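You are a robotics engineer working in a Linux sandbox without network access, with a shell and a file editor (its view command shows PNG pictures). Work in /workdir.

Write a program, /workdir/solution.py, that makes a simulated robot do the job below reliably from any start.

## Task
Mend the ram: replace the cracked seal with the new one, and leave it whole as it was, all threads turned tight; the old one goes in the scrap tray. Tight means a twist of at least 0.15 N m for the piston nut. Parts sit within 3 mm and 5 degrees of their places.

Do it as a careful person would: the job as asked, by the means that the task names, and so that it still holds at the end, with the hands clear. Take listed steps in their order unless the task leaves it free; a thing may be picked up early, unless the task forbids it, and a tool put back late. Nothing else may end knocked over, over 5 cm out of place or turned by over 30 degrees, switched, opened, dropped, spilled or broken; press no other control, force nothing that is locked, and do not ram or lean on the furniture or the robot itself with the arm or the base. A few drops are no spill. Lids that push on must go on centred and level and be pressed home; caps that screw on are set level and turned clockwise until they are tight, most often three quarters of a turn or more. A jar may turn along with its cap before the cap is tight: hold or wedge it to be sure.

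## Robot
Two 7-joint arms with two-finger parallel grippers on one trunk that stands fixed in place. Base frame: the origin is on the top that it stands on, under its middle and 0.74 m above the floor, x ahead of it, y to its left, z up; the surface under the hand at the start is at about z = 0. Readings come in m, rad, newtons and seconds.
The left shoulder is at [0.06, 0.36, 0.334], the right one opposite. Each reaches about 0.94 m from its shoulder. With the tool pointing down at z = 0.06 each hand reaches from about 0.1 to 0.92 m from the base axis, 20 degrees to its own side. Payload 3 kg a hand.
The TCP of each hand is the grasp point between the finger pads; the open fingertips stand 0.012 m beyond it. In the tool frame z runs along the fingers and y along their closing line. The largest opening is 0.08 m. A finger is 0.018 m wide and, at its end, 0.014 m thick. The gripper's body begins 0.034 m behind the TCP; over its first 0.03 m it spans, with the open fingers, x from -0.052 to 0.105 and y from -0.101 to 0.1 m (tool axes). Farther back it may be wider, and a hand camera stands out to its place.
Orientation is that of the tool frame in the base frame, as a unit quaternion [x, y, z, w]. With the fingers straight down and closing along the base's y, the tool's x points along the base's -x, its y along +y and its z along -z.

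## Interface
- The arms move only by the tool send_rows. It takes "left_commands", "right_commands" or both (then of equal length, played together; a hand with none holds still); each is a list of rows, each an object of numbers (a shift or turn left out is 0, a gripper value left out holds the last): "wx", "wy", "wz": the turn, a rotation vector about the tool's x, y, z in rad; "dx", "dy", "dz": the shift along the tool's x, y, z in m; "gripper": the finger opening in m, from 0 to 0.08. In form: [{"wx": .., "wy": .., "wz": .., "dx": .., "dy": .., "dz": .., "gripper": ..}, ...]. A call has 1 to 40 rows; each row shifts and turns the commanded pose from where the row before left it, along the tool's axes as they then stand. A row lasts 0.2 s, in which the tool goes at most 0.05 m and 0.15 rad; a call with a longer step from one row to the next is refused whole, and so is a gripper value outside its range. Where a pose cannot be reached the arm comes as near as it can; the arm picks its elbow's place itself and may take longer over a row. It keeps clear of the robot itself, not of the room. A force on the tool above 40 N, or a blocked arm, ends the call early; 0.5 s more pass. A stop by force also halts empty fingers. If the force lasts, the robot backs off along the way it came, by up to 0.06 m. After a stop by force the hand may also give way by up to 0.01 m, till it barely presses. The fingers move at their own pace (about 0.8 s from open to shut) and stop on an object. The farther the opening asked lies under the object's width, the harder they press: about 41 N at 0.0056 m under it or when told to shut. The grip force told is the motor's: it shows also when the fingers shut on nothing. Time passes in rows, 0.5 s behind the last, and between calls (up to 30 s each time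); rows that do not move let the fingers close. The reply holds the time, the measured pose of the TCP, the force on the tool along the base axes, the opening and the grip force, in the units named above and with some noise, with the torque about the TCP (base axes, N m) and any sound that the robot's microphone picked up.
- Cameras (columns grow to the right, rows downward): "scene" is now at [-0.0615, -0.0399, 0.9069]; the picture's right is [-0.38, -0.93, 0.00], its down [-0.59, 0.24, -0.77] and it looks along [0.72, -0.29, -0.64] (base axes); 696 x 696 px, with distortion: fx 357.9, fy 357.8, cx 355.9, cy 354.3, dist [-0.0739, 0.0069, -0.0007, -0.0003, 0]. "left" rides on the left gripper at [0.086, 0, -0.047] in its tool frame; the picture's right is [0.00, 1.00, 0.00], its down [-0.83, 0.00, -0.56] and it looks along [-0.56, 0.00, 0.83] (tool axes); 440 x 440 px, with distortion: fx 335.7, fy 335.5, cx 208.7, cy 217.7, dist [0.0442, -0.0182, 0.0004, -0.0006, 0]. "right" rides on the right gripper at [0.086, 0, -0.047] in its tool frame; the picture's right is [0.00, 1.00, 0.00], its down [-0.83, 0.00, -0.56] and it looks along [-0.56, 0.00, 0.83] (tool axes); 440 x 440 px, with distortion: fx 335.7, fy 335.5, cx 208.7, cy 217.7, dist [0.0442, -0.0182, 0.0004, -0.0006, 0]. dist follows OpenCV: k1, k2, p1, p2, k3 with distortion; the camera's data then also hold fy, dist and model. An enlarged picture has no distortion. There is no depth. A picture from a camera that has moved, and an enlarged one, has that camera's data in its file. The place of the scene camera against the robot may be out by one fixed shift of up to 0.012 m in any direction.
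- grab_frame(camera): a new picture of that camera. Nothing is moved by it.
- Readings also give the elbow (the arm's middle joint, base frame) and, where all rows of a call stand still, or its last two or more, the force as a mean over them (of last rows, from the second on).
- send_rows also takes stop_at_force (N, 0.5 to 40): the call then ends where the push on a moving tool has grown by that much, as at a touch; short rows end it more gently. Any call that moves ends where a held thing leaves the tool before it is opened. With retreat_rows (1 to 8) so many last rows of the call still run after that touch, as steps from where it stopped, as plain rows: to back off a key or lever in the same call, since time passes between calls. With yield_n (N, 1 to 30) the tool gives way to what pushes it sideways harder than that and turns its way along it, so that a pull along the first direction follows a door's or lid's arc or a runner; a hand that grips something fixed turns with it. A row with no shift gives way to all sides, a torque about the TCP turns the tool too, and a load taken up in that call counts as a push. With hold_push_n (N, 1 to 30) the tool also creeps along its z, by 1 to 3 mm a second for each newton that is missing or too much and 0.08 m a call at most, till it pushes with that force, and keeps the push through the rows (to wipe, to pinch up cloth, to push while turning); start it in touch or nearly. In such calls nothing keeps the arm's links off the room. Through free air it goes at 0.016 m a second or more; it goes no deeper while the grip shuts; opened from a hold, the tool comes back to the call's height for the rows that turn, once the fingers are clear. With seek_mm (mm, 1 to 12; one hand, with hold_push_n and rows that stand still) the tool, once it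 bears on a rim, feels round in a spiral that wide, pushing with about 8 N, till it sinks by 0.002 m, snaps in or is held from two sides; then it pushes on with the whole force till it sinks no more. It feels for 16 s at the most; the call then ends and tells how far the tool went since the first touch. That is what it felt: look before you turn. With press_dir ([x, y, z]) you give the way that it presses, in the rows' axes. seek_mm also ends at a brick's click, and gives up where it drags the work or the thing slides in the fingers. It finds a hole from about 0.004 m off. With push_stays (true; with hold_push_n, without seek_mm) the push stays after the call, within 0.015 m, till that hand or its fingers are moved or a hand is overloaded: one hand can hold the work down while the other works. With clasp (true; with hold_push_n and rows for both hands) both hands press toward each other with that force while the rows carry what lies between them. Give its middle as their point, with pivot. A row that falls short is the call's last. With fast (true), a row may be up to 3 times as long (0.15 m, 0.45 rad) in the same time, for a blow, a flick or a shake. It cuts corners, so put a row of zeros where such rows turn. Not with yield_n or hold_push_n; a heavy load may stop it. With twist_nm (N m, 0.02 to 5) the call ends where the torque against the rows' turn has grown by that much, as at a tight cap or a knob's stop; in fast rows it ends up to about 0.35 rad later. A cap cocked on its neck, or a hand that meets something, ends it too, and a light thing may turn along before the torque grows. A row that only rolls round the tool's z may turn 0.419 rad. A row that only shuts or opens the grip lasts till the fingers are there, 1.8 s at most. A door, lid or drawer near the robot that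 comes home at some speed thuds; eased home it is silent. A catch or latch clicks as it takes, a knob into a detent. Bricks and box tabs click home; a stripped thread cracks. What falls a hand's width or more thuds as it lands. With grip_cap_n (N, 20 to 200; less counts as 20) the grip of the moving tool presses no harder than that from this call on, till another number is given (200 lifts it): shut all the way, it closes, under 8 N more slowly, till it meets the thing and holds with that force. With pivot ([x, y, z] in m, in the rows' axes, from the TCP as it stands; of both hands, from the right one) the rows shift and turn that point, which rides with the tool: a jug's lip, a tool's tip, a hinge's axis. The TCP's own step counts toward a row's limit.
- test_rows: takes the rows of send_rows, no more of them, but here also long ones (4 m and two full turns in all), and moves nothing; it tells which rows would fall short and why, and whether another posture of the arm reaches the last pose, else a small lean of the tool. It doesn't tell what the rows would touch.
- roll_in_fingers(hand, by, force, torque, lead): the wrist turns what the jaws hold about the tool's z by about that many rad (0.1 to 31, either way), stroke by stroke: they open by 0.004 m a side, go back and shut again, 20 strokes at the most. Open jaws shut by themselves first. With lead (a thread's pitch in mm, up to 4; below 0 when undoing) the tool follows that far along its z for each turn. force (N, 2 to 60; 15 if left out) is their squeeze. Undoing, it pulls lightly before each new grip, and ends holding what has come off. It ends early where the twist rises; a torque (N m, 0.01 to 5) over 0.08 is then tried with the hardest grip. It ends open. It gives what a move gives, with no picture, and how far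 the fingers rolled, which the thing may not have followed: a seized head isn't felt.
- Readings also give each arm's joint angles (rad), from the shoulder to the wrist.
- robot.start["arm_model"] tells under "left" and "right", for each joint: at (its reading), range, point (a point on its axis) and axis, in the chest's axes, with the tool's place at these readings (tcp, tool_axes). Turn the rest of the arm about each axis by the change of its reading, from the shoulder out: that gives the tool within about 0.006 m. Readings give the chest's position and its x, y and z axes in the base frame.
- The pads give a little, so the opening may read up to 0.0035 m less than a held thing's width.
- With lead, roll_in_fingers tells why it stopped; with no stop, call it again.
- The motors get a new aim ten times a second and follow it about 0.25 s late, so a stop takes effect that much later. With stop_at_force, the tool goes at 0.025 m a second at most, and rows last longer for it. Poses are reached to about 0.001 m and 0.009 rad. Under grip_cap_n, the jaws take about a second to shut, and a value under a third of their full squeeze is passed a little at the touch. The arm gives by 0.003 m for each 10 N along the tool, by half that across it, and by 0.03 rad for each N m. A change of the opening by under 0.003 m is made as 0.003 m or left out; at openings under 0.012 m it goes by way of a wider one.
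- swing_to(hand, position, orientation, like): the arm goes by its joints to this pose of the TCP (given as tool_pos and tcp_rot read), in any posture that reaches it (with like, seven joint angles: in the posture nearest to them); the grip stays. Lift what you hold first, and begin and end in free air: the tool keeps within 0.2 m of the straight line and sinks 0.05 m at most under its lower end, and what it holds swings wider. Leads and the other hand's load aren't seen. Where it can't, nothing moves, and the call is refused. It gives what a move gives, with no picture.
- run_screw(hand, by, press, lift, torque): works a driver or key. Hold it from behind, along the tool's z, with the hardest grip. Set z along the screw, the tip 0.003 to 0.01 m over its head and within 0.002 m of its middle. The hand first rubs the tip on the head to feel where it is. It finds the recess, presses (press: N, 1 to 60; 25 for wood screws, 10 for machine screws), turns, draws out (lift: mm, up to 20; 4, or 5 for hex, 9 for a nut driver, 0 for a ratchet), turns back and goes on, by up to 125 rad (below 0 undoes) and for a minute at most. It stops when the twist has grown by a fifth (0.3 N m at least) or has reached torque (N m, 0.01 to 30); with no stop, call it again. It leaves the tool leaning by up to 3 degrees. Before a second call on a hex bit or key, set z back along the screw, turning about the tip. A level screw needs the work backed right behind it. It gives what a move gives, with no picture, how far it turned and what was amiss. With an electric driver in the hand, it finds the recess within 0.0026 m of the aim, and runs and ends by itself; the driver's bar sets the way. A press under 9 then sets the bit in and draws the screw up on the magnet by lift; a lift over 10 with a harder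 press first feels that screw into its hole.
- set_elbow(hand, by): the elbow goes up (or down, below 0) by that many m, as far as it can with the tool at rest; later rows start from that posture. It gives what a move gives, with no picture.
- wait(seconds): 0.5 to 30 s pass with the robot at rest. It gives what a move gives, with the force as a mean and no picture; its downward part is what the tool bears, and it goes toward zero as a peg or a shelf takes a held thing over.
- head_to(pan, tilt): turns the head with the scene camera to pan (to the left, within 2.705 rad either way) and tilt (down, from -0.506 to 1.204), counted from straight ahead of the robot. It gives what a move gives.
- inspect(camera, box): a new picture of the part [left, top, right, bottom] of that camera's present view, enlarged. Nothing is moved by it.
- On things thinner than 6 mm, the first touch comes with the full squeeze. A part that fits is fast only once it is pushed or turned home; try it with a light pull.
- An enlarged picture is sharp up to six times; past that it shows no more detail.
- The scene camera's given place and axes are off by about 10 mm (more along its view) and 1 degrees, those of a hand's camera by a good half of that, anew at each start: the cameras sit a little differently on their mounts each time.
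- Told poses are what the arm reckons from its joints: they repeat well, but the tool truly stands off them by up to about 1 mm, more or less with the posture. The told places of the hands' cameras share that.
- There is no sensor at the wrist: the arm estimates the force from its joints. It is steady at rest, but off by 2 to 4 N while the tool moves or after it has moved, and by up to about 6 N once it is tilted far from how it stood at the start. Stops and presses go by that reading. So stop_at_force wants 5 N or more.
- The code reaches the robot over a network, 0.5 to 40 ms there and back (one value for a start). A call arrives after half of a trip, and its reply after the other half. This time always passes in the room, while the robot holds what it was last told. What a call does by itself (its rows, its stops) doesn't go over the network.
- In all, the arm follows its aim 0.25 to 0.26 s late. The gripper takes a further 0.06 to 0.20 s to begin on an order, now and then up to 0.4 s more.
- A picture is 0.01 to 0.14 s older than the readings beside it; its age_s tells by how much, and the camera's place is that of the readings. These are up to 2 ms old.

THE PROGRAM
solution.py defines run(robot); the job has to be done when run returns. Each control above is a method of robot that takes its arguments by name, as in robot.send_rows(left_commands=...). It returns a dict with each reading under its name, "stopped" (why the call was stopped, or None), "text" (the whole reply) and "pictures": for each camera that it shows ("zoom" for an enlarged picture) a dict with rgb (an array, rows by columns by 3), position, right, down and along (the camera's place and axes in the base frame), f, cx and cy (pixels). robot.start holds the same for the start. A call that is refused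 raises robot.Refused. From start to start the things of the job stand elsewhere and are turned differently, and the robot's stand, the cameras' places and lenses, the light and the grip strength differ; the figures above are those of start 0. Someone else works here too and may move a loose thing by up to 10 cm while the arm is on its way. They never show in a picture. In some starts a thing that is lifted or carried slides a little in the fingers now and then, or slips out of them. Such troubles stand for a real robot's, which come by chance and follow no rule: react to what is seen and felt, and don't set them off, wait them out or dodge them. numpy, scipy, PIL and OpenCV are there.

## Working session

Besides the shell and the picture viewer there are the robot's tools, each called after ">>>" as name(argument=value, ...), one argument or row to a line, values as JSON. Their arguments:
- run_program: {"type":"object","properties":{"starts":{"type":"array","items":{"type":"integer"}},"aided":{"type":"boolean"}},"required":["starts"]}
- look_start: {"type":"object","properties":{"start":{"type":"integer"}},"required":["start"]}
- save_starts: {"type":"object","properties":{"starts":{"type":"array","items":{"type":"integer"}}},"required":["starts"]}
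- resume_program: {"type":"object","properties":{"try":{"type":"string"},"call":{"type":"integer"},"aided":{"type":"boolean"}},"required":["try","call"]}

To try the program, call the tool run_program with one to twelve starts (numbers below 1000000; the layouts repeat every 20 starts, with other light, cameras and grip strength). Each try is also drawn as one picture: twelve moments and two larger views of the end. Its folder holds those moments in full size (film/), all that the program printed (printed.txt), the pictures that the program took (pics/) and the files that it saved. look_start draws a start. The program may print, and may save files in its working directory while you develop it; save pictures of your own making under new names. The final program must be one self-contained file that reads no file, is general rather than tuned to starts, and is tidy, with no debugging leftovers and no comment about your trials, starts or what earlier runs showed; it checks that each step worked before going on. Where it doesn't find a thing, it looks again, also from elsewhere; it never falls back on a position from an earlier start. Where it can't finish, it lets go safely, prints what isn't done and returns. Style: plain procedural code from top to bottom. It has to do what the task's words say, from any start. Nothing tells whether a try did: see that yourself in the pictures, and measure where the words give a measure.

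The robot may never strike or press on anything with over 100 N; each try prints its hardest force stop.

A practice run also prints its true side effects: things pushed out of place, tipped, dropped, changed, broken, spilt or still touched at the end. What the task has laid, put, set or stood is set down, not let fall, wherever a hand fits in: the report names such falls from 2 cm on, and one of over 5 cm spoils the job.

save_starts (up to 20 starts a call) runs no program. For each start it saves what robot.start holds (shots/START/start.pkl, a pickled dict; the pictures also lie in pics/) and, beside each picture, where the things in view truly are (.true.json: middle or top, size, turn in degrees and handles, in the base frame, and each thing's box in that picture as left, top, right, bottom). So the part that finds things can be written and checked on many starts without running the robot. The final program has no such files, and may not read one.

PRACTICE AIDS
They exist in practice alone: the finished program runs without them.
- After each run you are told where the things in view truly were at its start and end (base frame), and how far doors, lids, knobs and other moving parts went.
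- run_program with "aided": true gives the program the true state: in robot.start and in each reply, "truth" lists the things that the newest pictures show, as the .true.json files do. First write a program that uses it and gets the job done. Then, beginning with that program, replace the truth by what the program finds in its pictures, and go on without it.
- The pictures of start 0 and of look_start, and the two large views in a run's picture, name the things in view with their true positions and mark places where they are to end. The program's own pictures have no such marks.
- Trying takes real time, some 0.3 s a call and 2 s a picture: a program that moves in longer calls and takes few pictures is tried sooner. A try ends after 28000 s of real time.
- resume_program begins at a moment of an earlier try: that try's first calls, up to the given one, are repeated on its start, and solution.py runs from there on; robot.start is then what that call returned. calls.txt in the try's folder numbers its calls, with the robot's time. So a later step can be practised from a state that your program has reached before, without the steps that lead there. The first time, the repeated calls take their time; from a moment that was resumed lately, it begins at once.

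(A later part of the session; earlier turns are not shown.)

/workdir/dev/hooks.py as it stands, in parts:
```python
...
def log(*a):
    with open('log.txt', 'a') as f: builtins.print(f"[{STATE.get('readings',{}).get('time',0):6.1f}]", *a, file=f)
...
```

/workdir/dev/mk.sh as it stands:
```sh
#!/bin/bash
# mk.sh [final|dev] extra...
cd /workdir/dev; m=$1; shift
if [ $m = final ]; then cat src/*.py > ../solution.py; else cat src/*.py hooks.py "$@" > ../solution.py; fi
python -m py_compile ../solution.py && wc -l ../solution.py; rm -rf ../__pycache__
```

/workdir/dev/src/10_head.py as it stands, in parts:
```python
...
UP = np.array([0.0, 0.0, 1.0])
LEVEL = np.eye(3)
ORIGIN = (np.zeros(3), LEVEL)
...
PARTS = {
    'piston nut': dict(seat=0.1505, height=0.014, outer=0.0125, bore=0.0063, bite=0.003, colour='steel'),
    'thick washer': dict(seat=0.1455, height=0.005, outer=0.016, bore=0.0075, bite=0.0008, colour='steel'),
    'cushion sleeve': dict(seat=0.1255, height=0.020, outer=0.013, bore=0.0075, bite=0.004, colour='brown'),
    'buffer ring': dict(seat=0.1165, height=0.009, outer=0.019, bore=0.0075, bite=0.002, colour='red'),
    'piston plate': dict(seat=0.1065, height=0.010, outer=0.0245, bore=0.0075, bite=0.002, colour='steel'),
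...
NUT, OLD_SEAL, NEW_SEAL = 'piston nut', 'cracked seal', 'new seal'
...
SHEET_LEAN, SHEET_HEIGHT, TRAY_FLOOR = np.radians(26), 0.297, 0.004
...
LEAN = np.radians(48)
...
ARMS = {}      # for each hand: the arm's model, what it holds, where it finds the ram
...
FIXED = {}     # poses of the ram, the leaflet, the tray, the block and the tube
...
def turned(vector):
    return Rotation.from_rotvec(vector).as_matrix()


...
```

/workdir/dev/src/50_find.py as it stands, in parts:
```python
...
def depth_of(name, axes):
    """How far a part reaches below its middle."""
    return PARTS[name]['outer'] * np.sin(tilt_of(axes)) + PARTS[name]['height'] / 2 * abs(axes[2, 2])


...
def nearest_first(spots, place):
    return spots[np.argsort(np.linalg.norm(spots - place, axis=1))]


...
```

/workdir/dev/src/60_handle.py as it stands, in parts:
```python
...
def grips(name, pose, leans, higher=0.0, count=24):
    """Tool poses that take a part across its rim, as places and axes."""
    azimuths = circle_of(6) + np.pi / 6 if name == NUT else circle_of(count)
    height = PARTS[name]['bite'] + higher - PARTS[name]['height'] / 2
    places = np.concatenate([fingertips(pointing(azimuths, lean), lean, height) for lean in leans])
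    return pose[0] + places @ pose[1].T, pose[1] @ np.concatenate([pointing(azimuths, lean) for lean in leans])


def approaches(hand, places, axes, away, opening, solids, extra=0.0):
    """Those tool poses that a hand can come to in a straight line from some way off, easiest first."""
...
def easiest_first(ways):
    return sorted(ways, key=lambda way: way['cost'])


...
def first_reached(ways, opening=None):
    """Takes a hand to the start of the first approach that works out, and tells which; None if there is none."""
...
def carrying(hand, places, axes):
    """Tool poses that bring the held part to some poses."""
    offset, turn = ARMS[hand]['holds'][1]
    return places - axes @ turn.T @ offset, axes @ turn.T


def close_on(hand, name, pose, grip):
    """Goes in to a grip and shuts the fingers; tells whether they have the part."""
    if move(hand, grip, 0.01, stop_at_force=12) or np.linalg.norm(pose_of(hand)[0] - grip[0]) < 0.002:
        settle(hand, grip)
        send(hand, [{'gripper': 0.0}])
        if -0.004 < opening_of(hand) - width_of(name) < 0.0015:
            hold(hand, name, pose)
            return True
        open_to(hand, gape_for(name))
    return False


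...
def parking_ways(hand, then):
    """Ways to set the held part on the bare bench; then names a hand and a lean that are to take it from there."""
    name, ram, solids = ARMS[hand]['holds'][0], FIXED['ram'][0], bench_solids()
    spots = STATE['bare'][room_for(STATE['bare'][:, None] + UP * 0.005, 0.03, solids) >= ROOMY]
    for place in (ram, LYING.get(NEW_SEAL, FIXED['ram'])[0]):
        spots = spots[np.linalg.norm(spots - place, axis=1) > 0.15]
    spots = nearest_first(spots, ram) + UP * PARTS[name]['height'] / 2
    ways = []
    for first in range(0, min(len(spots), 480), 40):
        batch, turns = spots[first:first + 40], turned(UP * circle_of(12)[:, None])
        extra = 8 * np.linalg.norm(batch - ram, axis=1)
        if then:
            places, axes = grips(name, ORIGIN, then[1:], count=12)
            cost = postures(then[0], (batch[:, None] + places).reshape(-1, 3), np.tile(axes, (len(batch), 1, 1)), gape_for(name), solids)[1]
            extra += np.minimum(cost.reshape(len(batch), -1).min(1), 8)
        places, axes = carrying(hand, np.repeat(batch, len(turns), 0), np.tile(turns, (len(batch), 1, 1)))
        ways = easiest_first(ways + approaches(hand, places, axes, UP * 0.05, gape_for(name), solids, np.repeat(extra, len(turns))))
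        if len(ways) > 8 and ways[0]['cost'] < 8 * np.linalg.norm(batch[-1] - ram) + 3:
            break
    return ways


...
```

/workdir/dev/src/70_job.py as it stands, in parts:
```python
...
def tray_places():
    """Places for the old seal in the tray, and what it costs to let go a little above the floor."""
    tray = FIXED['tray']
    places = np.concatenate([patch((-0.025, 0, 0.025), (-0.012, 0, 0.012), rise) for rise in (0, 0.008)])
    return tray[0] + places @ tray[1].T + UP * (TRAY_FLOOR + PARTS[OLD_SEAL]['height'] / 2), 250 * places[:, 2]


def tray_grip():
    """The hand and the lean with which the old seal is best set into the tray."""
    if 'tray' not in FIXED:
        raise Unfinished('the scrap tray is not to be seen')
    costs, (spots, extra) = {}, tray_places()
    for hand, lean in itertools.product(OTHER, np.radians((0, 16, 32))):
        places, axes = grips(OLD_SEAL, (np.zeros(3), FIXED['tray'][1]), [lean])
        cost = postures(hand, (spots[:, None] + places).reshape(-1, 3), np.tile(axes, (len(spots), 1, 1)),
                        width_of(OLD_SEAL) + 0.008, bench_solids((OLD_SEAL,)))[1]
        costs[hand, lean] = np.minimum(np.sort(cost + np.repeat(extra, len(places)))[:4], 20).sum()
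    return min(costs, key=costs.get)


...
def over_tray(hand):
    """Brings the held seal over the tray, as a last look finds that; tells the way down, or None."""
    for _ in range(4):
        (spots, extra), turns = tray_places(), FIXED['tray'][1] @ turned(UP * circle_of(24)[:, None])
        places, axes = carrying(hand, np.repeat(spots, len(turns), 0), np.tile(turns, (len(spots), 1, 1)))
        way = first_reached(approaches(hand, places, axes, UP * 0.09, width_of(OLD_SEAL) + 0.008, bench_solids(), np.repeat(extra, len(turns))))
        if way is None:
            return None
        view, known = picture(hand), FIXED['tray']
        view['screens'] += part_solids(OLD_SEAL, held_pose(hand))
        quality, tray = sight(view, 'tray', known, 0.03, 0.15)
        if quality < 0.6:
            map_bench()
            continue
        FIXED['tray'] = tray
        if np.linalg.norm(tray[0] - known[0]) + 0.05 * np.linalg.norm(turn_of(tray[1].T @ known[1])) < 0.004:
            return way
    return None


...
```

```bash
cd /workdir && ls -la --time-style=full-iso runs | head -60; ls runs/018_start0 | head -60; ls -la --time-style=full-iso ds/*/s001* | head -30
```

```text
total 144
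drwxr-xr-x 36 agent agent 4096 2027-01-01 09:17:19.623649113 +0000 .
drwxr-xr-x  9 agent agent 4096 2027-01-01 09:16:41.647647511 +0000 ..
drwxr-xr-x  3 agent agent 4096 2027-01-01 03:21:43.647560762 +0000 002_start1
drwxr-xr-x  4 agent agent 4096 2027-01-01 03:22:54.254752175 +0000 003_start18
drwxr-xr-x  4 agent agent 4096 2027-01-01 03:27:08.430762896 +0000 004_start0
drwxr-xr-x  4 agent agent 4096 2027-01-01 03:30:41.006771862 +0000 005_start0
drwxr-xr-x  4 agent agent 4096 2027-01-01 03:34:50.118782369 +0000 006_start0
drwxr-xr-x  4 agent agent 4096 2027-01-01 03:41:12.974798517 +0000 007_start0
drwxr-xr-x  4 agent agent 4096 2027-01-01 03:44:48.682807615 +0000 008_start2
drwxr-xr-x  4 agent agent 4096 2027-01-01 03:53:39.238829993 +0000 009_start0
drwxr-xr-x  4 agent agent 4096 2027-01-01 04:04:51.734858358 +0000 010_start0
drwxr-xr-x  4 agent agent 4096 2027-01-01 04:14:29.098882710 +0000 011_start0
drwxr-xr-x  4 agent agent 4096 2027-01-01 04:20:12.598897198 +0000 012_start0
drwxr-xr-x  4 agent agent 4096 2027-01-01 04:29:54.770921753 +0000 013_start0
drwxr-xr-x  4 agent agent 4096 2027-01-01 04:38:47.710944232 +0000 014_start0
drwxr-xr-x  4 agent agent 4096 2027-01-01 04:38:54.594944522 +0000 014_start4
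drwxr-xr-x  4 agent agent 4096 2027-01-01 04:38:39.898943902 +0000 014_start7
drwxr-xr-x  4 agent agent 4096 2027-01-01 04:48:07.466967842 +0000 015_start1
drwxr-xr-x  4 agent agent 4096 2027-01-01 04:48:24.862968575 +0000 015_start10
drwxr-xr-x  4 agent agent 4096 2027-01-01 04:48:05.634967764 +0000 015_start11
drwxr-xr-x  4 agent agent 4096 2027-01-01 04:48:38.558969153 +0000 015_start2
drwxr-xr-x  4 agent agent 4096 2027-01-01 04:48:25.510968603 +0000 015_start3
drwxr-xr-x  4 agent agent 4096 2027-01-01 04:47:51.518967169 +0000 015_start5
drwxr-xr-x  4 agent agent 4096 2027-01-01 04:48:02.170967618 +0000 015_start6
drwxr-xr-x  4 agent agent 4096 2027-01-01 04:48:37.458969107 +0000 015_start8
drwxr-xr-x  4 agent agent 4096 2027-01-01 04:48:15.290968172 +0000 015_start9
drwxr-xr-x  4 agent agent 4096 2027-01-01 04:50:56.590974975 +0000 016_start12
drwxr-xr-x  4 agent agent 4096 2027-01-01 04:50:55.934974947 +0000 016_start13
drwxr-xr-x  4 agent agent 4096 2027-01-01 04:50:35.558974088 +0000 016_start14
drwxr-xr-x  4 agent agent 4096 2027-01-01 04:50:28.862973805 +0000 016_start15
drwxr-xr-x  4 agent agent 4096 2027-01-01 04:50:34.194974030 +0000 016_start16
drwxr-xr-x  4 agent agent 4096 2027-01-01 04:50:46.242974538 +0000 016_start17
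drwxr-xr-x  4 agent agent 4096 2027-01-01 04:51:00.286975131 +0000 016_start18
drwxr-xr-x  4 agent agent 4096 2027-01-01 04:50:31.850973931 +0000 016_start19
drwxr-xr-x  4 agent agent 4096 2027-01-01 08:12:56.231486161 +0000 017_start0
drwxr-xr-x  4 agent agent 4096 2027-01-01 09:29:35.335680144 +0000 018_start0
calls.txt
film
film.png
log.txt
pics
printed.txt
s001_overview.pkl
s002_spot.pkl
s003_find_ram.pkl
s004_overview.pkl
s005_spot.pkl
s006_spot.pkl
s007_calibrate_hand.pkl
s008_calibrate_hand.pkl
s009_calibrate_hand.pkl
s010_calibrate_hand.pkl
s011_calibrate_hand.pkl
s012_calibrate_hand.pkl
s013_calibrate_hand.pkl
s014_calibrate_hand.pkl
s015_overview.pkl
s016_survey.pkl
s017_overview.pkl
s018_spot.pkl
s019_spot.pkl
s020_overview.pkl
s021_search.pkl
s022_views_of.pkl
s023_views_of.pkl
s024_over_rod.pkl
s025_set_down.pkl
s026_over_rod.pkl
s027_set_down.pkl
s028_over_rod.pkl
s029_set_down.pkl
s030_over_rod.pkl
s031_set_down.pkl
s032_over_rod.pkl
s033_set_down.pkl
s034_over_rod.pkl
s035_set_down.pkl
s036_over_rod.pkl
s037_set_down.pkl
s038_over_rod.pkl
solution.py
-rw-r--r-- 1 agent agent 1463047 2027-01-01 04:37:37.892893810 +0000 ds/0/s001_run.pkl
-rw-r--r-- 1 agent agent 1462036 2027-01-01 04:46:36.632939717 +0000 ds/1/s001_run.pkl
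-rw-r--r-- 1 agent agent 1462548 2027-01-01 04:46:51.162990319 +0000 ds/10/s001_run.pkl
-rw-r--r-- 1 agent agent 1463046 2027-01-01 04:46:35.439022733 +0000 ds/11/s001_run.pkl
-rw-r--r-- 1 agent agent 1463055 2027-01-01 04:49:20.985582171 +0000 ds/12/s001_run.pkl
-rw-r--r-- 1 agent agent 1463040 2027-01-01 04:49:24.035830362 +0000 ds/13/s001_run.pkl
-rw-r--r-- 1 agent agent 1461908 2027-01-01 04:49:05.854963659 +0000 ds/14/s001_run.pkl
-rw-r--r-- 1 agent agent 1463053 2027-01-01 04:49:04.810769652 +0000 ds/15/s001_run.pkl
-rw-r--r-- 1 agent agent 1462786 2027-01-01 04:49:05.355233901 +0000 ds/16/s001_run.pkl
-rw-r--r-- 1 agent agent 1461783 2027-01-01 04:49:24.794971103 +0000 ds/17/s001_run.pkl
-rw-r--r-- 1 agent agent 1463157 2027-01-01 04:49:23.642258211 +0000 ds/18/s001_run.pkl
-rw-r--r-- 1 agent agent 1463049 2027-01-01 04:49:05.333493126 +0000 ds/19/s001_run.pkl
-rw-r--r-- 1 agent agent 1463023 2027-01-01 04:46:51.516157812 +0000 ds/2/s001_run.pkl
-rw-r--r-- 1 agent agent 1461789 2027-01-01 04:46:52.662964686 +0000 ds/3/s001_run.pkl
-rw-r--r-- 1 agent agent 1462037 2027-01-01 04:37:38.786084139 +0000 ds/4/s001_run.pkl
-rw-r--r-- 1 agent agent 1463041 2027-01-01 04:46:34.915763308 +0000 ds/5/s001_run.pkl
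-rw-r--r-- 1 agent agent 1462925 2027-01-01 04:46:35.466963961 +0000 ds/6/s001_run.pkl
-rw-r--r-- 1 agent agent 1461793 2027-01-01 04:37:37.694941279 +0000 ds/7/s001_run.pkl
-rw-r--r-- 1 agent agent 1461784 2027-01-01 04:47:10.307060692 +0000 ds/8/s001_run.pkl
-rw-r--r-- 1 agent agent 1462798 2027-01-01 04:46:53.041435973 +0000 ds/9/s001_run.pkl
```

```bash
cd /workdir && cat > dev/ed.py <<'E'
def sub(f,a,b,n=1):
    f='/workdir/dev/src/'+f if '/' not in f else f
    import glob
    f=glob.glob(f+'*')[0]
    s=open(f).read(); assert s.count(a)>=1,(f,a)
    assert n==0 or s.count(a)==1,('ambiguous',f,a)
    open(f,'w').write(s.replace(a,b))
E
python - <<'E'
exec(open('/workdir/dev/ed.py').read())
sub('60',"""def close_on(hand, name, pose, grip):""","""def laying(hand, floors, turns):
    \"\"\"Tool poses that lay the held part on each of some places in each of some turns about the vertical:
    level, or tipped so far that the hand stays off the bench.\"\"\"
    name, (_, axes) = ARMS[hand]['holds']
    lean = np.arctan2(axes[0, 2], -axes[2, 2])
    tip = turned((np.clip(lean, -0.2, LEAN + 0.04) - lean) * axes[1])
    return carrying(hand, np.repeat(floors, len(turns), 0) + UP * depth_of(name, tip), np.tile(turns @ tip, (len(floors), 1, 1)))


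def close_on(hand, name, pose, grip):""")
sub('60',"""    spots = nearest_first(spots, ram) + UP * PARTS[name]['height'] / 2
""","""    spots = nearest_first(spots, ram)
""")
sub('60',"places, axes = grips(name, ORIGIN, then[1:], count=12)","places, axes = grips(name, (UP * PARTS[name]['height'] / 2, LEVEL), then[1:], count=12)")
sub('60',"""        places, axes = carrying(hand, np.repeat(batch, len(turns), 0), np.tile(turns, (len(batch), 1, 1)))
        ways = easiest_first(ways + approaches(hand, places, axes, UP * 0.05,""","""        ways = easiest_first(ways + approaches(hand, *laying(hand, batch, turns), UP * 0.05,""")
sub('70',"+ UP * (TRAY_FLOOR + PARTS[OLD_SEAL]['height'] / 2), 250","+ UP * TRAY_FLOOR, 250")
sub('70',"grips(OLD_SEAL, (np.zeros(3), FIXED['tray'][1]), [lean])","grips(OLD_SEAL, (UP * PARTS[OLD_SEAL]['height'] / 2, FIXED['tray'][1]), [lean])")
sub('70',"""        places, axes = carrying(hand, np.repeat(spots, len(turns), 0), np.tile(turns, (len(spots), 1, 1)))
        way = first_reached(approaches(hand, places, axes, UP * 0.09,""","""        way = first_reached(approaches(hand, *laying(hand, spots, turns), UP * 0.09,""")
E
dev/mk.sh dev; free -m
```

```text
1775 ../solution.py
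               total        used        free      shared  buff/cache   available
Mem:            3984         384        3549          13         271        3599
Swap:              0           0           0
```

>>> run_program(
  starts=[0,1,2,4,6,7],
  aided=true,
)

```text
start 0: the program ran to its end; ended at 749 s after 384 calls; force stops 0; side effects: none; picture: runs/019_start0/film.png
truly, at the start (base frame, m): piston body middle [0.55, -0.06, 0.083], turned 0.0 degrees; guide ring middle [0.55, -0.06, 0.072], turned 0.0 degrees; backing ring middle [0.55, -0.06, 0.079], turned 0.0 degrees; new seal middle [0.52, -0.183, 0.005], turned -76.0 degrees; backing ring middle [0.55, -0.06, 0.095], turned 0.0 degrees; guide ring middle [0.55, -0.06, 0.102], turned 0.0 degrees; piston plate middle [0.55, -0.06, 0.112], turned 0.0 degrees; buffer ring middle [0.55, -0.06, 0.121], turned 0.0 degrees; cushion sleeve middle [0.55, -0.06, 0.135], turned 0.0 degrees; thick washer middle [0.55, -0.06, 0.148], turned 0.0 degrees; piston nut middle [0.55, -0.06, 0.157], turned 0.0 degrees; cracked seal middle [0.55, -0.06, 0.087], turned 0.0 degrees; ram scrap top [0.828, -0.108, 0.004], turned 26.0 degrees; leaflet middle [0.569, 0.271, 0.133], turned 18.0 degrees
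truly, at the end (base frame, m): piston body middle [0.55, -0.06, 0.083], turned 1.0 degrees; guide ring middle [0.549, -0.06, 0.072], turned 1.0 degrees; backing ring middle [0.55, -0.06, 0.079], turned 1.0 degrees; new seal middle [0.52, -0.183, 0.005], turned -76.0 degrees; backing ring middle [0.75, 0.028, 0.003], turned -150.0 degrees; guide ring middle [0.3, -0.119, 0.004], turned -30.0 degrees; piston plate middle [0.661, -0.24, 0.005], turned -30.0 degrees; buffer ring middle [0.421, 0.031, 0.005], turned 0.0 degrees; cushion sleeve middle [0.361, -0.179, 0.01], turned -30.0 degrees; thick washer middle [0.39, -0.09, 0.003], turned 1.0 degrees; piston nut middle [0.66, 0.06, 0.007], turned 0.0 degrees; cracked seal middle [0.449, -0.331, 0.005], turned -28.0 degrees; ram scrap top [0.828, -0.108, 0.004], turned 26.0 degrees
Not done: the cracked seal is not to be found.

start 1: the program ran to its end; ended at 5888 s after 1114 calls; force stops 0; side effects: none; picture: runs/019_start1/film.png
truly, at the start (base frame, m): guide ring middle [0.29, -0.2, 0.072], turned -90.0 degrees; new seal middle [0.349, -0.018, 0.013], turned 162.0 degrees; guide ring middle [0.29, -0.2, 0.102], turned -90.0 degrees; piston plate middle [0.29, -0.2, 0.112], turned -90.0 degrees; buffer ring middle [0.29, -0.2, 0.121], turned -90.0 degrees; thick washer middle [0.29, -0.2, 0.148], turned -90.0 degrees; piston nut middle [0.29, -0.2, 0.157], turned -90.0 degrees; cracked seal middle [0.29, -0.2, 0.087], turned -90.0 degrees; ram scrap top [0.345, -0.538, 0.004], turned -103.0 degrees; leaflet middle [0.605, -0.112, 0.133], turned -81.0 degrees; seal block middle [0.295, -0.016, 0.008], turned -76.0 degrees; scrap tray middle [0.345, -0.538, 0.016], turned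 -103.0 degrees
truly, at the end (base frame, m): piston body middle [0.29, -0.2, 0.083], turned -90.0 degrees; guide ring middle [0.29, -0.2, 0.072], turned -92.0 degrees; backing ring middle [0.29, -0.2, 0.079], turned -92.0 degrees; new seal middle [0.29, -0.2, 0.087], turned 43.0 degrees; backing ring middle [0.29, -0.201, 0.095], turned 52.0 degrees; guide ring middle [0.29, -0.2, 0.102], turned -47.0 degrees; piston plate middle [0.29, -0.2, 0.112], turned -72.0 degrees; buffer ring middle [0.29, -0.2, 0.121], turned -99.0 degrees; cushion sleeve middle [0.29, -0.2, 0.136], turned -64.0 degrees; thick washer middle [0.29, -0.2, 0.148], turned -32.0 degrees; piston nut middle [0.42, -0.12, 0.007], turned 22.0 degrees; cracked seal middle [0.357, -0.541, 0.009], turned -24.0 degrees; ram scrap top [0.345, -0.538, 0.004], turned -103.0 degrees
Not done: the piston nut does not go onto its seat.

start 2: the program ran to its end; ended at 1470 s after 671 calls; force stops 0; side effects: none; picture: runs/019_start2/film.png
truly, at the start (base frame, m): guide ring middle [0.29, 0.0, 0.072], turned -90.0 degrees; new seal middle [0.294, 0.126, 0.005], turned 64.0 degrees; backing ring middle [0.29, 0.0, 0.095], turned -90.0 degrees; guide ring middle [0.29, 0.0, 0.102], turned -90.0 degrees; piston plate middle [0.29, 0.0, 0.112], turned -90.0 degrees; buffer ring middle [0.29, 0.0, 0.121], turned -90.0 degrees; cushion sleeve middle [0.29, 0.0, 0.135], turned -90.0 degrees; thick washer middle [0.29, 0.0, 0.148], turned -90.0 degrees; piston nut middle [0.29, 0.0, 0.157], turned -90.0 degrees; cracked seal middle [0.29, 0.0, 0.087], turned -90.0 degrees; ram scrap top [0.282, -0.245, 0.004], turned -78.0 degrees; leaflet middle [0.615, 0.118, 0.133], turned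 -88.0 degrees
truly, at the end (base frame, m): piston body middle [0.29, 0.0, 0.083], turned -90.0 degrees; guide ring middle [0.29, 0.0, 0.072], turned -90.0 degrees; backing ring middle [0.29, 0.0, 0.079], turned -90.0 degrees; new seal middle [0.291, -0.001, 0.087], turned 33.0 degrees; backing ring middle [0.29, 0.0, 0.095], turned 8.0 degrees; guide ring middle [0.29, 0.0, 0.102], turned -90.0 degrees; piston plate middle [0.29, 0.0, 0.111], turned 14.0 degrees; buffer ring middle [0.29, 0.0, 0.121], turned -107.0 degrees; cushion sleeve middle [0.29, -0.001, 0.135], turned -151.0 degrees; thick washer middle [0.29, 0.0, 0.148], turned -108.0 degrees; piston nut middle [0.29, 0.0, 0.157], turned -91.0 degrees; cracked seal middle [0.282, -0.246, 0.009], turned -108.0 degrees; ram scrap top [0.282, -0.245, 0.004], turned -78.0 degrees; piston middle [0.21, -1.04, 0.036], turned -90.0 degrees; piston middle [0.21, -1.08, 0.036], turned -90.0 degrees; piston middle [0.25, -1.06, 0.036], turned -90.0 degrees
The ram is whole again, with the new seal; the cracked one lies in the scrap tray.

start 4: the program ran to its end; ended at 642 s after 295 calls; force stops 0; side effects: none; picture: runs/019_start4/film.png
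truly, at the start (base frame, m): new seal middle [0.054, -0.139, 0.016], turned -122.0 degrees; guide ring middle [0.276, -0.219, 0.102], turned -45.0 degrees; piston plate middle [0.276, -0.219, 0.112], turned -45.0 degrees; buffer ring middle [0.276, -0.219, 0.121], turned -45.0 degrees; cushion sleeve middle [0.276, -0.219, 0.135], turned -45.0 degrees; thick washer middle [0.276, -0.219, 0.148], turned -45.0 degrees; piston nut middle [0.276, -0.219, 0.157], turned -45.0 degrees; cracked seal middle [0.276, -0.219, 0.087], turned -45.0 degrees; ram scrap top [0.392, -0.535, 0.004], turned -48.0 degrees; scrap tray middle [0.392, -0.535, 0.016], turned -48.0 degrees; leaflet middle [0.428, -0.026, 0.133], turned -58.0 degrees
truly, at the end (base frame, m): piston body middle [0.276, -0.219, 0.083], turned -45.0 degrees; backing ring middle [0.276, -0.219, 0.079], turned -45.0 degrees; new seal middle [0.054, -0.139, 0.016], turned -122.0 degrees; backing ring middle [0.059, 0.149, 0.003], turned -60.0 degrees; guide ring middle [0.3, 0.238, 0.004], turned 30.0 degrees; piston plate middle [0.121, 0.211, 0.005], turned -120.0 degrees; buffer ring middle [0.269, -0.391, 0.005], turned -29.0 degrees; cushion sleeve middle [0.451, -0.421, 0.01], turned 60.0 degrees; thick washer middle [0.18, -0.029, 0.003], turned -120.0 degrees; piston nut middle [0.36, -0.361, 0.007], turned -61.0 degrees; cracked seal middle [0.392, -0.536, 0.009], turned 87.0 degrees; ram scrap top [0.392, -0.535, 0.004], turned -48.0 degrees
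Not done: the new seal could not be picked up.

start 6: the program ran to its end; ended at 743 s after 365 calls; force stops 0; side effects: none; picture: runs/019_start6/film.png
truly, at the start (base frame, m): piston body middle [0.55, -0.06, 0.083], turned 0.0 degrees; guide ring middle [0.55, -0.06, 0.072], turned 0.0 degrees; new seal middle [0.609, -0.008, 0.015], turned -148.0 degrees; backing ring middle [0.55, -0.06, 0.095], turned 0.0 degrees; guide ring middle [0.55, -0.06, 0.102], turned 0.0 degrees; piston plate middle [0.55, -0.06, 0.112], turned 0.0 degrees; buffer ring middle [0.55, -0.06, 0.121], turned 0.0 degrees; cushion sleeve middle [0.55, -0.06, 0.135], turned 0.0 degrees; thick washer middle [0.55, -0.06, 0.148], turned 0.0 degrees; piston nut middle [0.55, -0.06, 0.157], turned 0.0 degrees; cracked seal middle [0.55, -0.06, 0.087], turned 0.0 degrees; ram scrap top [0.794, -0.205, 0.004], turned -20.0 degrees; leaflet middle [0.562, 0.226, 0.133], turned -18.0 degrees; seal block middle [0.389, -0.22, 0.008], turned -30.0 degrees; scrap tray middle [0.794, -0.205, 0.016], turned -20.0 degrees
truly, at the end (base frame, m): piston body middle [0.55, -0.06, 0.083], turned 0.0 degrees; guide ring middle [0.55, -0.06, 0.072], turned 0.0 degrees; backing ring middle [0.551, -0.06, 0.079], turned 0.0 degrees; new seal middle [0.609, -0.008, 0.015], turned -148.0 degrees; backing ring middle [0.78, 0.0, 0.003], turned -60.0 degrees; guide ring middle [0.54, -0.3, 0.004], turned 0.0 degrees; piston plate middle [0.629, -0.24, 0.005], turned 120.0 degrees; buffer ring middle [0.39, 0.0, 0.005], turned -180.0 degrees; cushion sleeve middle [0.54, -0.21, 0.01], turned -150.0 degrees; thick washer middle [0.389, -0.089, 0.003], turned 1.0 degrees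; piston nut middle [0.45, 0.06, 0.007], turned -120.0 degrees; cracked seal middle [0.312, 0.059, 0.005], turned -179.0 degrees; ram scrap top [0.794, -0.205, 0.004], turned -20.0 degrees
Not done: the cracked seal is not to be found.

start 7: the program ran to its end; ended at 913 s after 492 calls; force stops 0; side effects: none; picture: runs/019_start7/film.png
truly, at the start (base frame, m): new seal middle [0.172, -0.012, 0.016], turned -97.0 degrees; guide ring middle [0.19, -0.15, 0.102], turned -90.0 degrees; piston plate middle [0.19, -0.15, 0.112], turned -90.0 degrees; buffer ring middle [0.19, -0.15, 0.121], turned -90.0 degrees; thick washer middle [0.19, -0.15, 0.148], turned -90.0 degrees; piston nut middle [0.19, -0.15, 0.157], turned -90.0 degrees; cracked seal middle [0.19, -0.15, 0.087], turned -90.0 degrees; ram scrap top [0.276, -0.37, 0.004], turned -123.0 degrees; scrap tray middle [0.276, -0.37, 0.016], turned -123.0 degrees; ram tube middle [0.56, -0.59, 0.049], turned 0.0 degrees; leaflet middle [0.546, -0.188, 0.133], turned -99.0 degrees
truly, at the end (base frame, m): piston body middle [0.19, -0.15, 0.083], turned -90.0 degrees; guide ring middle [0.19, -0.151, 0.072], turned -90.0 degrees; new seal middle [0.19, -0.151, 0.088], turned -110.0 degrees; backing ring middle [0.329, 0.181, 0.003], turned -30.0 degrees; guide ring middle [0.211, 0.149, 0.004], turned -150.0 degrees; piston plate middle [0.39, 0.09, 0.005], turned 30.0 degrees; buffer ring middle [0.36, -0.18, 0.005], turned 150.0 degrees; cushion sleeve middle [0.301, 0.09, 0.01], turned -60.0 degrees; thick washer middle [0.33, 0.0, 0.003], turned -29.0 degrees; piston nut middle [0.33, -0.09, 0.007], turned -89.0 degrees; cracked seal middle [0.276, -0.371, 0.009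], turned 161.0 degrees; ram scrap top [0.276, -0.37, 0.004], turned -123.0 degrees
Not done: the new seal is not to be found.
```

```bash
cd /workdir && cat > dev/lg.sh <<'E'
#!/bin/bash
# lg.sh run from-regex [lines] [width]
awk -v p="$2" 'f||$0~p{f=1;print}' /workdir/runs/$1/log.txt | grep -v 'swing .*0.1153\|swing .*0.1154' | sed -e 's/; the commanded pose now.*//; s/the force on the tool changed by as much as was asked/force/; s/  */ /g' | head -${3:-60} | cut -c1-${4:-200}
E
chmod +x dev/lg.sh; dev/lg.sh 019_start0 'strip cracked' 45; tail -n1 runs/019*/log.txt
```

```text
[ 507.7] strip cracked seal @220
[ 507.7] pull_off cracked seal @220
[ 524.3] first_reached (<right c1.0 az105 l76 [ 0.5516 -0.0684 0.0646]>) 0.0700 -> <right c1.0 az105 l76 [ 0.5516 -0.0684 0.0646]> 11s
[ 532.8] find_rod #38 -> ([ 0.5489 -0.0599 0. ] tilt0) 
[ 550.7] close_on left cracked seal ([ 0.5489 -0.0599 0.087 ] tilt0) -> True TRUE [0.55, -0.06, 0.087] y1.0 t0 p[ 0.5485 -0.0544 0.0985] op0.0494 F[1.9, 0.3, -1.4] 48s
[ 563.8] pull_off -> left TRUE [0.549, -0.061, 0.186] y1.0 t0 111s
[ 563.8] tray_grip -> (right 0.2793) 
[ 563.8] park left (right 0.2793) @250
[ 569.6] first_reached (<left c2.6 az-105 l50 [ 0.4511 -0.3263 0.0205]> <left c2.6 az-105 l50 [ 0.4211 -0.2963 0.0205]> ..104) -> <left c2.6 az-105 l50 [ 0.4511 -0.3263 0.0205]> 7s
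[ 574.2] lower left 0.0084 6 -> -0.0003 TRUE [0.449, -0.33, 0.008] y-29.0 t7 p[ 0.4508 -0.3258 0.0202] op0.0494 F[2.1, -2.0, 2.9] 
[ 576.5] find_flat (#39) cracked seal [ 0.4497 -0.3296 0.005 ] -> (0.6653 ([ 0.448 -0.3305 0.005 ] tilt0)) TRUE [0.449, -0.331, 0.005] y-28.0 t0 
[ 576.5] set_down <left c2.6 az-105 l50 [ 0.4511 -0.3263 0.0205]> -> False 8s
[ 576.5] park -> False p[ 0.4518 -0.3263 0.0713] op0.0594 F[1.1, -0.3, -1.7] 16s
[ 576.5] recover cracked seal [ 0.4518 -0.3263 0.0713] @258
[ 578.5] search cracked seal [ 0.4518 -0.3263 0.0713] @260
[ 586.4] find_lying (#41) cracked seal [ 0.4518 -0.3263 0. ] -> (0.8085 ([ 0.4454 -0.3293 0.0092] tilt2)) TRUE [0.449, -0.331, 0.005] y-28.0 t0 
[ 586.4] find_lying (#42) cracked seal [ 0.1918 -0.3263 0. ] -> (0.3007 ([ 0.332 -0.1872 0.0247] tilt63)) TRUE [0.449, -0.331, 0.005] y-28.0 t0 
[ 586.4] find_lying (#43) cracked seal [ 0.4518 -0.0663 0. ] -> (0.3721 ([ 0.3508 -0.1874 0.0185] tilt33)) TRUE [0.449, -0.331, 0.005] y-28.0 t0 
[ 586.4] find_lying (#44) cracked seal [ 0.7118 -0.3263 0. ] -> (0.0000 None) TRUE [0.449, -0.331, 0.005] y-28.0 t0 
[ 586.4] find_lying (#45) cracked seal [ 0.1918 -0.0663 0. ] -> (0.3566 ([ 0.3486 -0.1697 0.0183] tilt37)) TRUE [0.449, -0.331, 0.005] y-28.0 t0 
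[ 586.4] find_lying (#46) cracked seal [ 0.7118 -0.0663 0. ] -> (0.0000 None) TRUE [0.449, -0.331, 0.005] y-28.0 t0 
[ 586.4] find_lying (#47) cracked seal [0.4518 0.1937 0. ] -> (0.0000 None) TRUE [0.449, -0.331, 0.005] y-28.0 t0 
[ 586.4] find_lying (#48) cracked seal [ 0.9718 -0.3263 0. ] -> (0.3678 ([ 1.1722 -0.3263 0.0191] tilt34)) TRUE [0.449, -0.331, 0.005] y-28.0 t0 
[ 586.4] find_lying (#49) cracked seal [-0.0682 -0.3263 0. ] -> (0.0000 None) TRUE [0.449, -0.331, 0.005] y-28.0 t0 
[ 586.4] find_lying (#50) cracked seal [0.1918 0.1937 0. ] -> (0.2948 ([0.2545 0.0083 0.0255] tilt88)) TRUE [0.449, -0.331, 0.005] y-28.0 t0 
[ 586.4] find_lying (#51) cracked seal [-0.0682 -0.0663 0. ] -> (0.0000 None) TRUE [0.449, -0.331, 0.005] y-28.0 t0 
[ 586.4] find_lying (#52) cracked seal [ 0.9718 -0.0663 0. ] -> (0.0000 None) TRUE [0.449, -0.331, 0.005] y-28.0 t0 
[ 586.4] find_lying (#53) cracked seal [0.7118 0.1937 0. ] -> (0.4188 ([0.8807 0.2686 0.0251] tilt58)) TRUE [0.449, -0.331, 0.005] y-28.0 t0 
[ 586.4] find_lying (#54) cracked seal [-0.0682 0.1937 0. ] -> (0.0000 None) TRUE [0.449, -0.331, 0.005] y-28.0 t0 
[ 586.4] find_lying (#55) cracked seal [0.9718 0.1937 0. ] -> (0.4703 ([0.9167 0.2683 0.025 ] tilt89)) TRUE [0.449, -0.331, 0.005] y-28.0 t0 
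[ 586.4] find_lying (#56) cracked seal [0.4518 0.4537 0. ] -> (0.0000 None) TRUE [0.449, -0.331, 0.005] y-28.0 t0 
[ 586.4] find_lying (#57) cracked seal [ 1.2318 -0.3263 0. ] -> (0.7610 ([ 1.1828 -0.2978 0.0184] tilt35)) TRUE [0.449, -0.331, 0.005] y-28.0 t0 
[ 602.6] find_flat (#58 #59) cracked seal [ 0.4485 -0.3298 0.005 ] -> (0.6360 ([ 0.4485 -0.3298 0.005 ] tilt0)) TRUE [0.449, -0.331, 0.005] y-28.0 t0 
[ 602.6] find_lying (#58 #59) cracked seal [ 0.4454 -0.3293 0.0092] -> (0.6360 ([ 0.4485 -0.3298 0.005 ] tilt0)) TRUE [0.449, -0.331, 0.005] y-28.0 t0 
[ 602.6] look_closely cracked seal [ 0.4454 -0.3293 0.0092] -> False TRUE [0.449, -0.331, 0.005] y-28.0 t0 9s
[ 608.5] look_closely cracked seal [ 1.1828 -0.2978 0.0184] -> False TRUE [0.449, -0.331, 0.005] y-28.0 t0 4s
[ 616.1] find_lying (#60) cracked seal [ 0.4518 -0.3263 0. ] -> (0.3477 ([ 0.3736 -0.176 0.0183] tilt35)) TRUE [0.449, -0.331, 0.005] y-28.0 t0 
[ 620.7] find_lying (#61) cracked seal [ 0.6518 -0.3263 0. ] -> (0.0000 None) TRUE [0.449, -0.331, 0.005] y-28.0 t0 
[ 624.7] find_lying (#62) cracked seal [ 0.4518 -0.5263 0. ] -> (0.4850 ([ 0.5061 -0.7103 0.0251] tilt55)) TRUE [0.449, -0.331, 0.005] y-28.0 t0 
[ 638.8] find_flat (#63) cracked seal [ 0.4468 -0.3296 0.005 ] -> (0.7095 ([ 0.448 -0.3311 0.005 ] tilt0)) TRUE [0.449, -0.331, 0.005] y-28.0 t0 
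[ 638.8] find_lying (#63) cracked seal [ 0.2518 -0.3263 0. ] -> (0.7095 ([ 0.448 -0.3311 0.005 ] tilt0)) TRUE [0.449, -0.331, 0.005] y-28.0 t0 
[ 656.5] find_lying (#64 #65) cracked seal [ 0.448 -0.3311 0.005 ] -> (0.5263 ([ 0.4487 -0.3298 0.0086] tilt12)) TRUE [0.449, -0.331, 0.005] y-28.0 t0 
[ 656.5] look_closely cracked seal [ 0.448 -0.3311 0.005 ] -> False TRUE [0.449, -0.331, 0.005] y-28.0 t0 13s
[ 670.2] find_lying (#66) cracked seal [ 0.4518 -0.1263 0. ] -> (0.4376 ([ 0.449 -0.3263 0.0157] tilt26)) TRUE [0.449, -0.331, 0.005] y-28.0 t0 
[ 682.4] find_lying (#67) cracked seal [ 0.6518 -0.5263 0. ] -> (0.0000 None) TRUE [0.449, -0.331, 0.005] y-28.0 t0 
==> runs/019_start0/log.txt <==
[ 748.7] END 829s real 383 calls 74 pictures

==> runs/019_start1/log.txt <==
[5888.0] END 13415s real 1114 calls 132 pictures

==> runs/019_start2/log.txt <==
[1469.7] END 2042s real 671 calls 106 pictures

==> runs/019_start4/log.txt <==
[ 642.1] END 792s real 295 calls 44 pictures

==> runs/019_start6/log.txt <==
[ 742.8] END 842s real 365 calls 58 pictures

==> runs/019_start7/log.txt <==
[ 913.0] END 1016s real 490 calls 92 pictures
```

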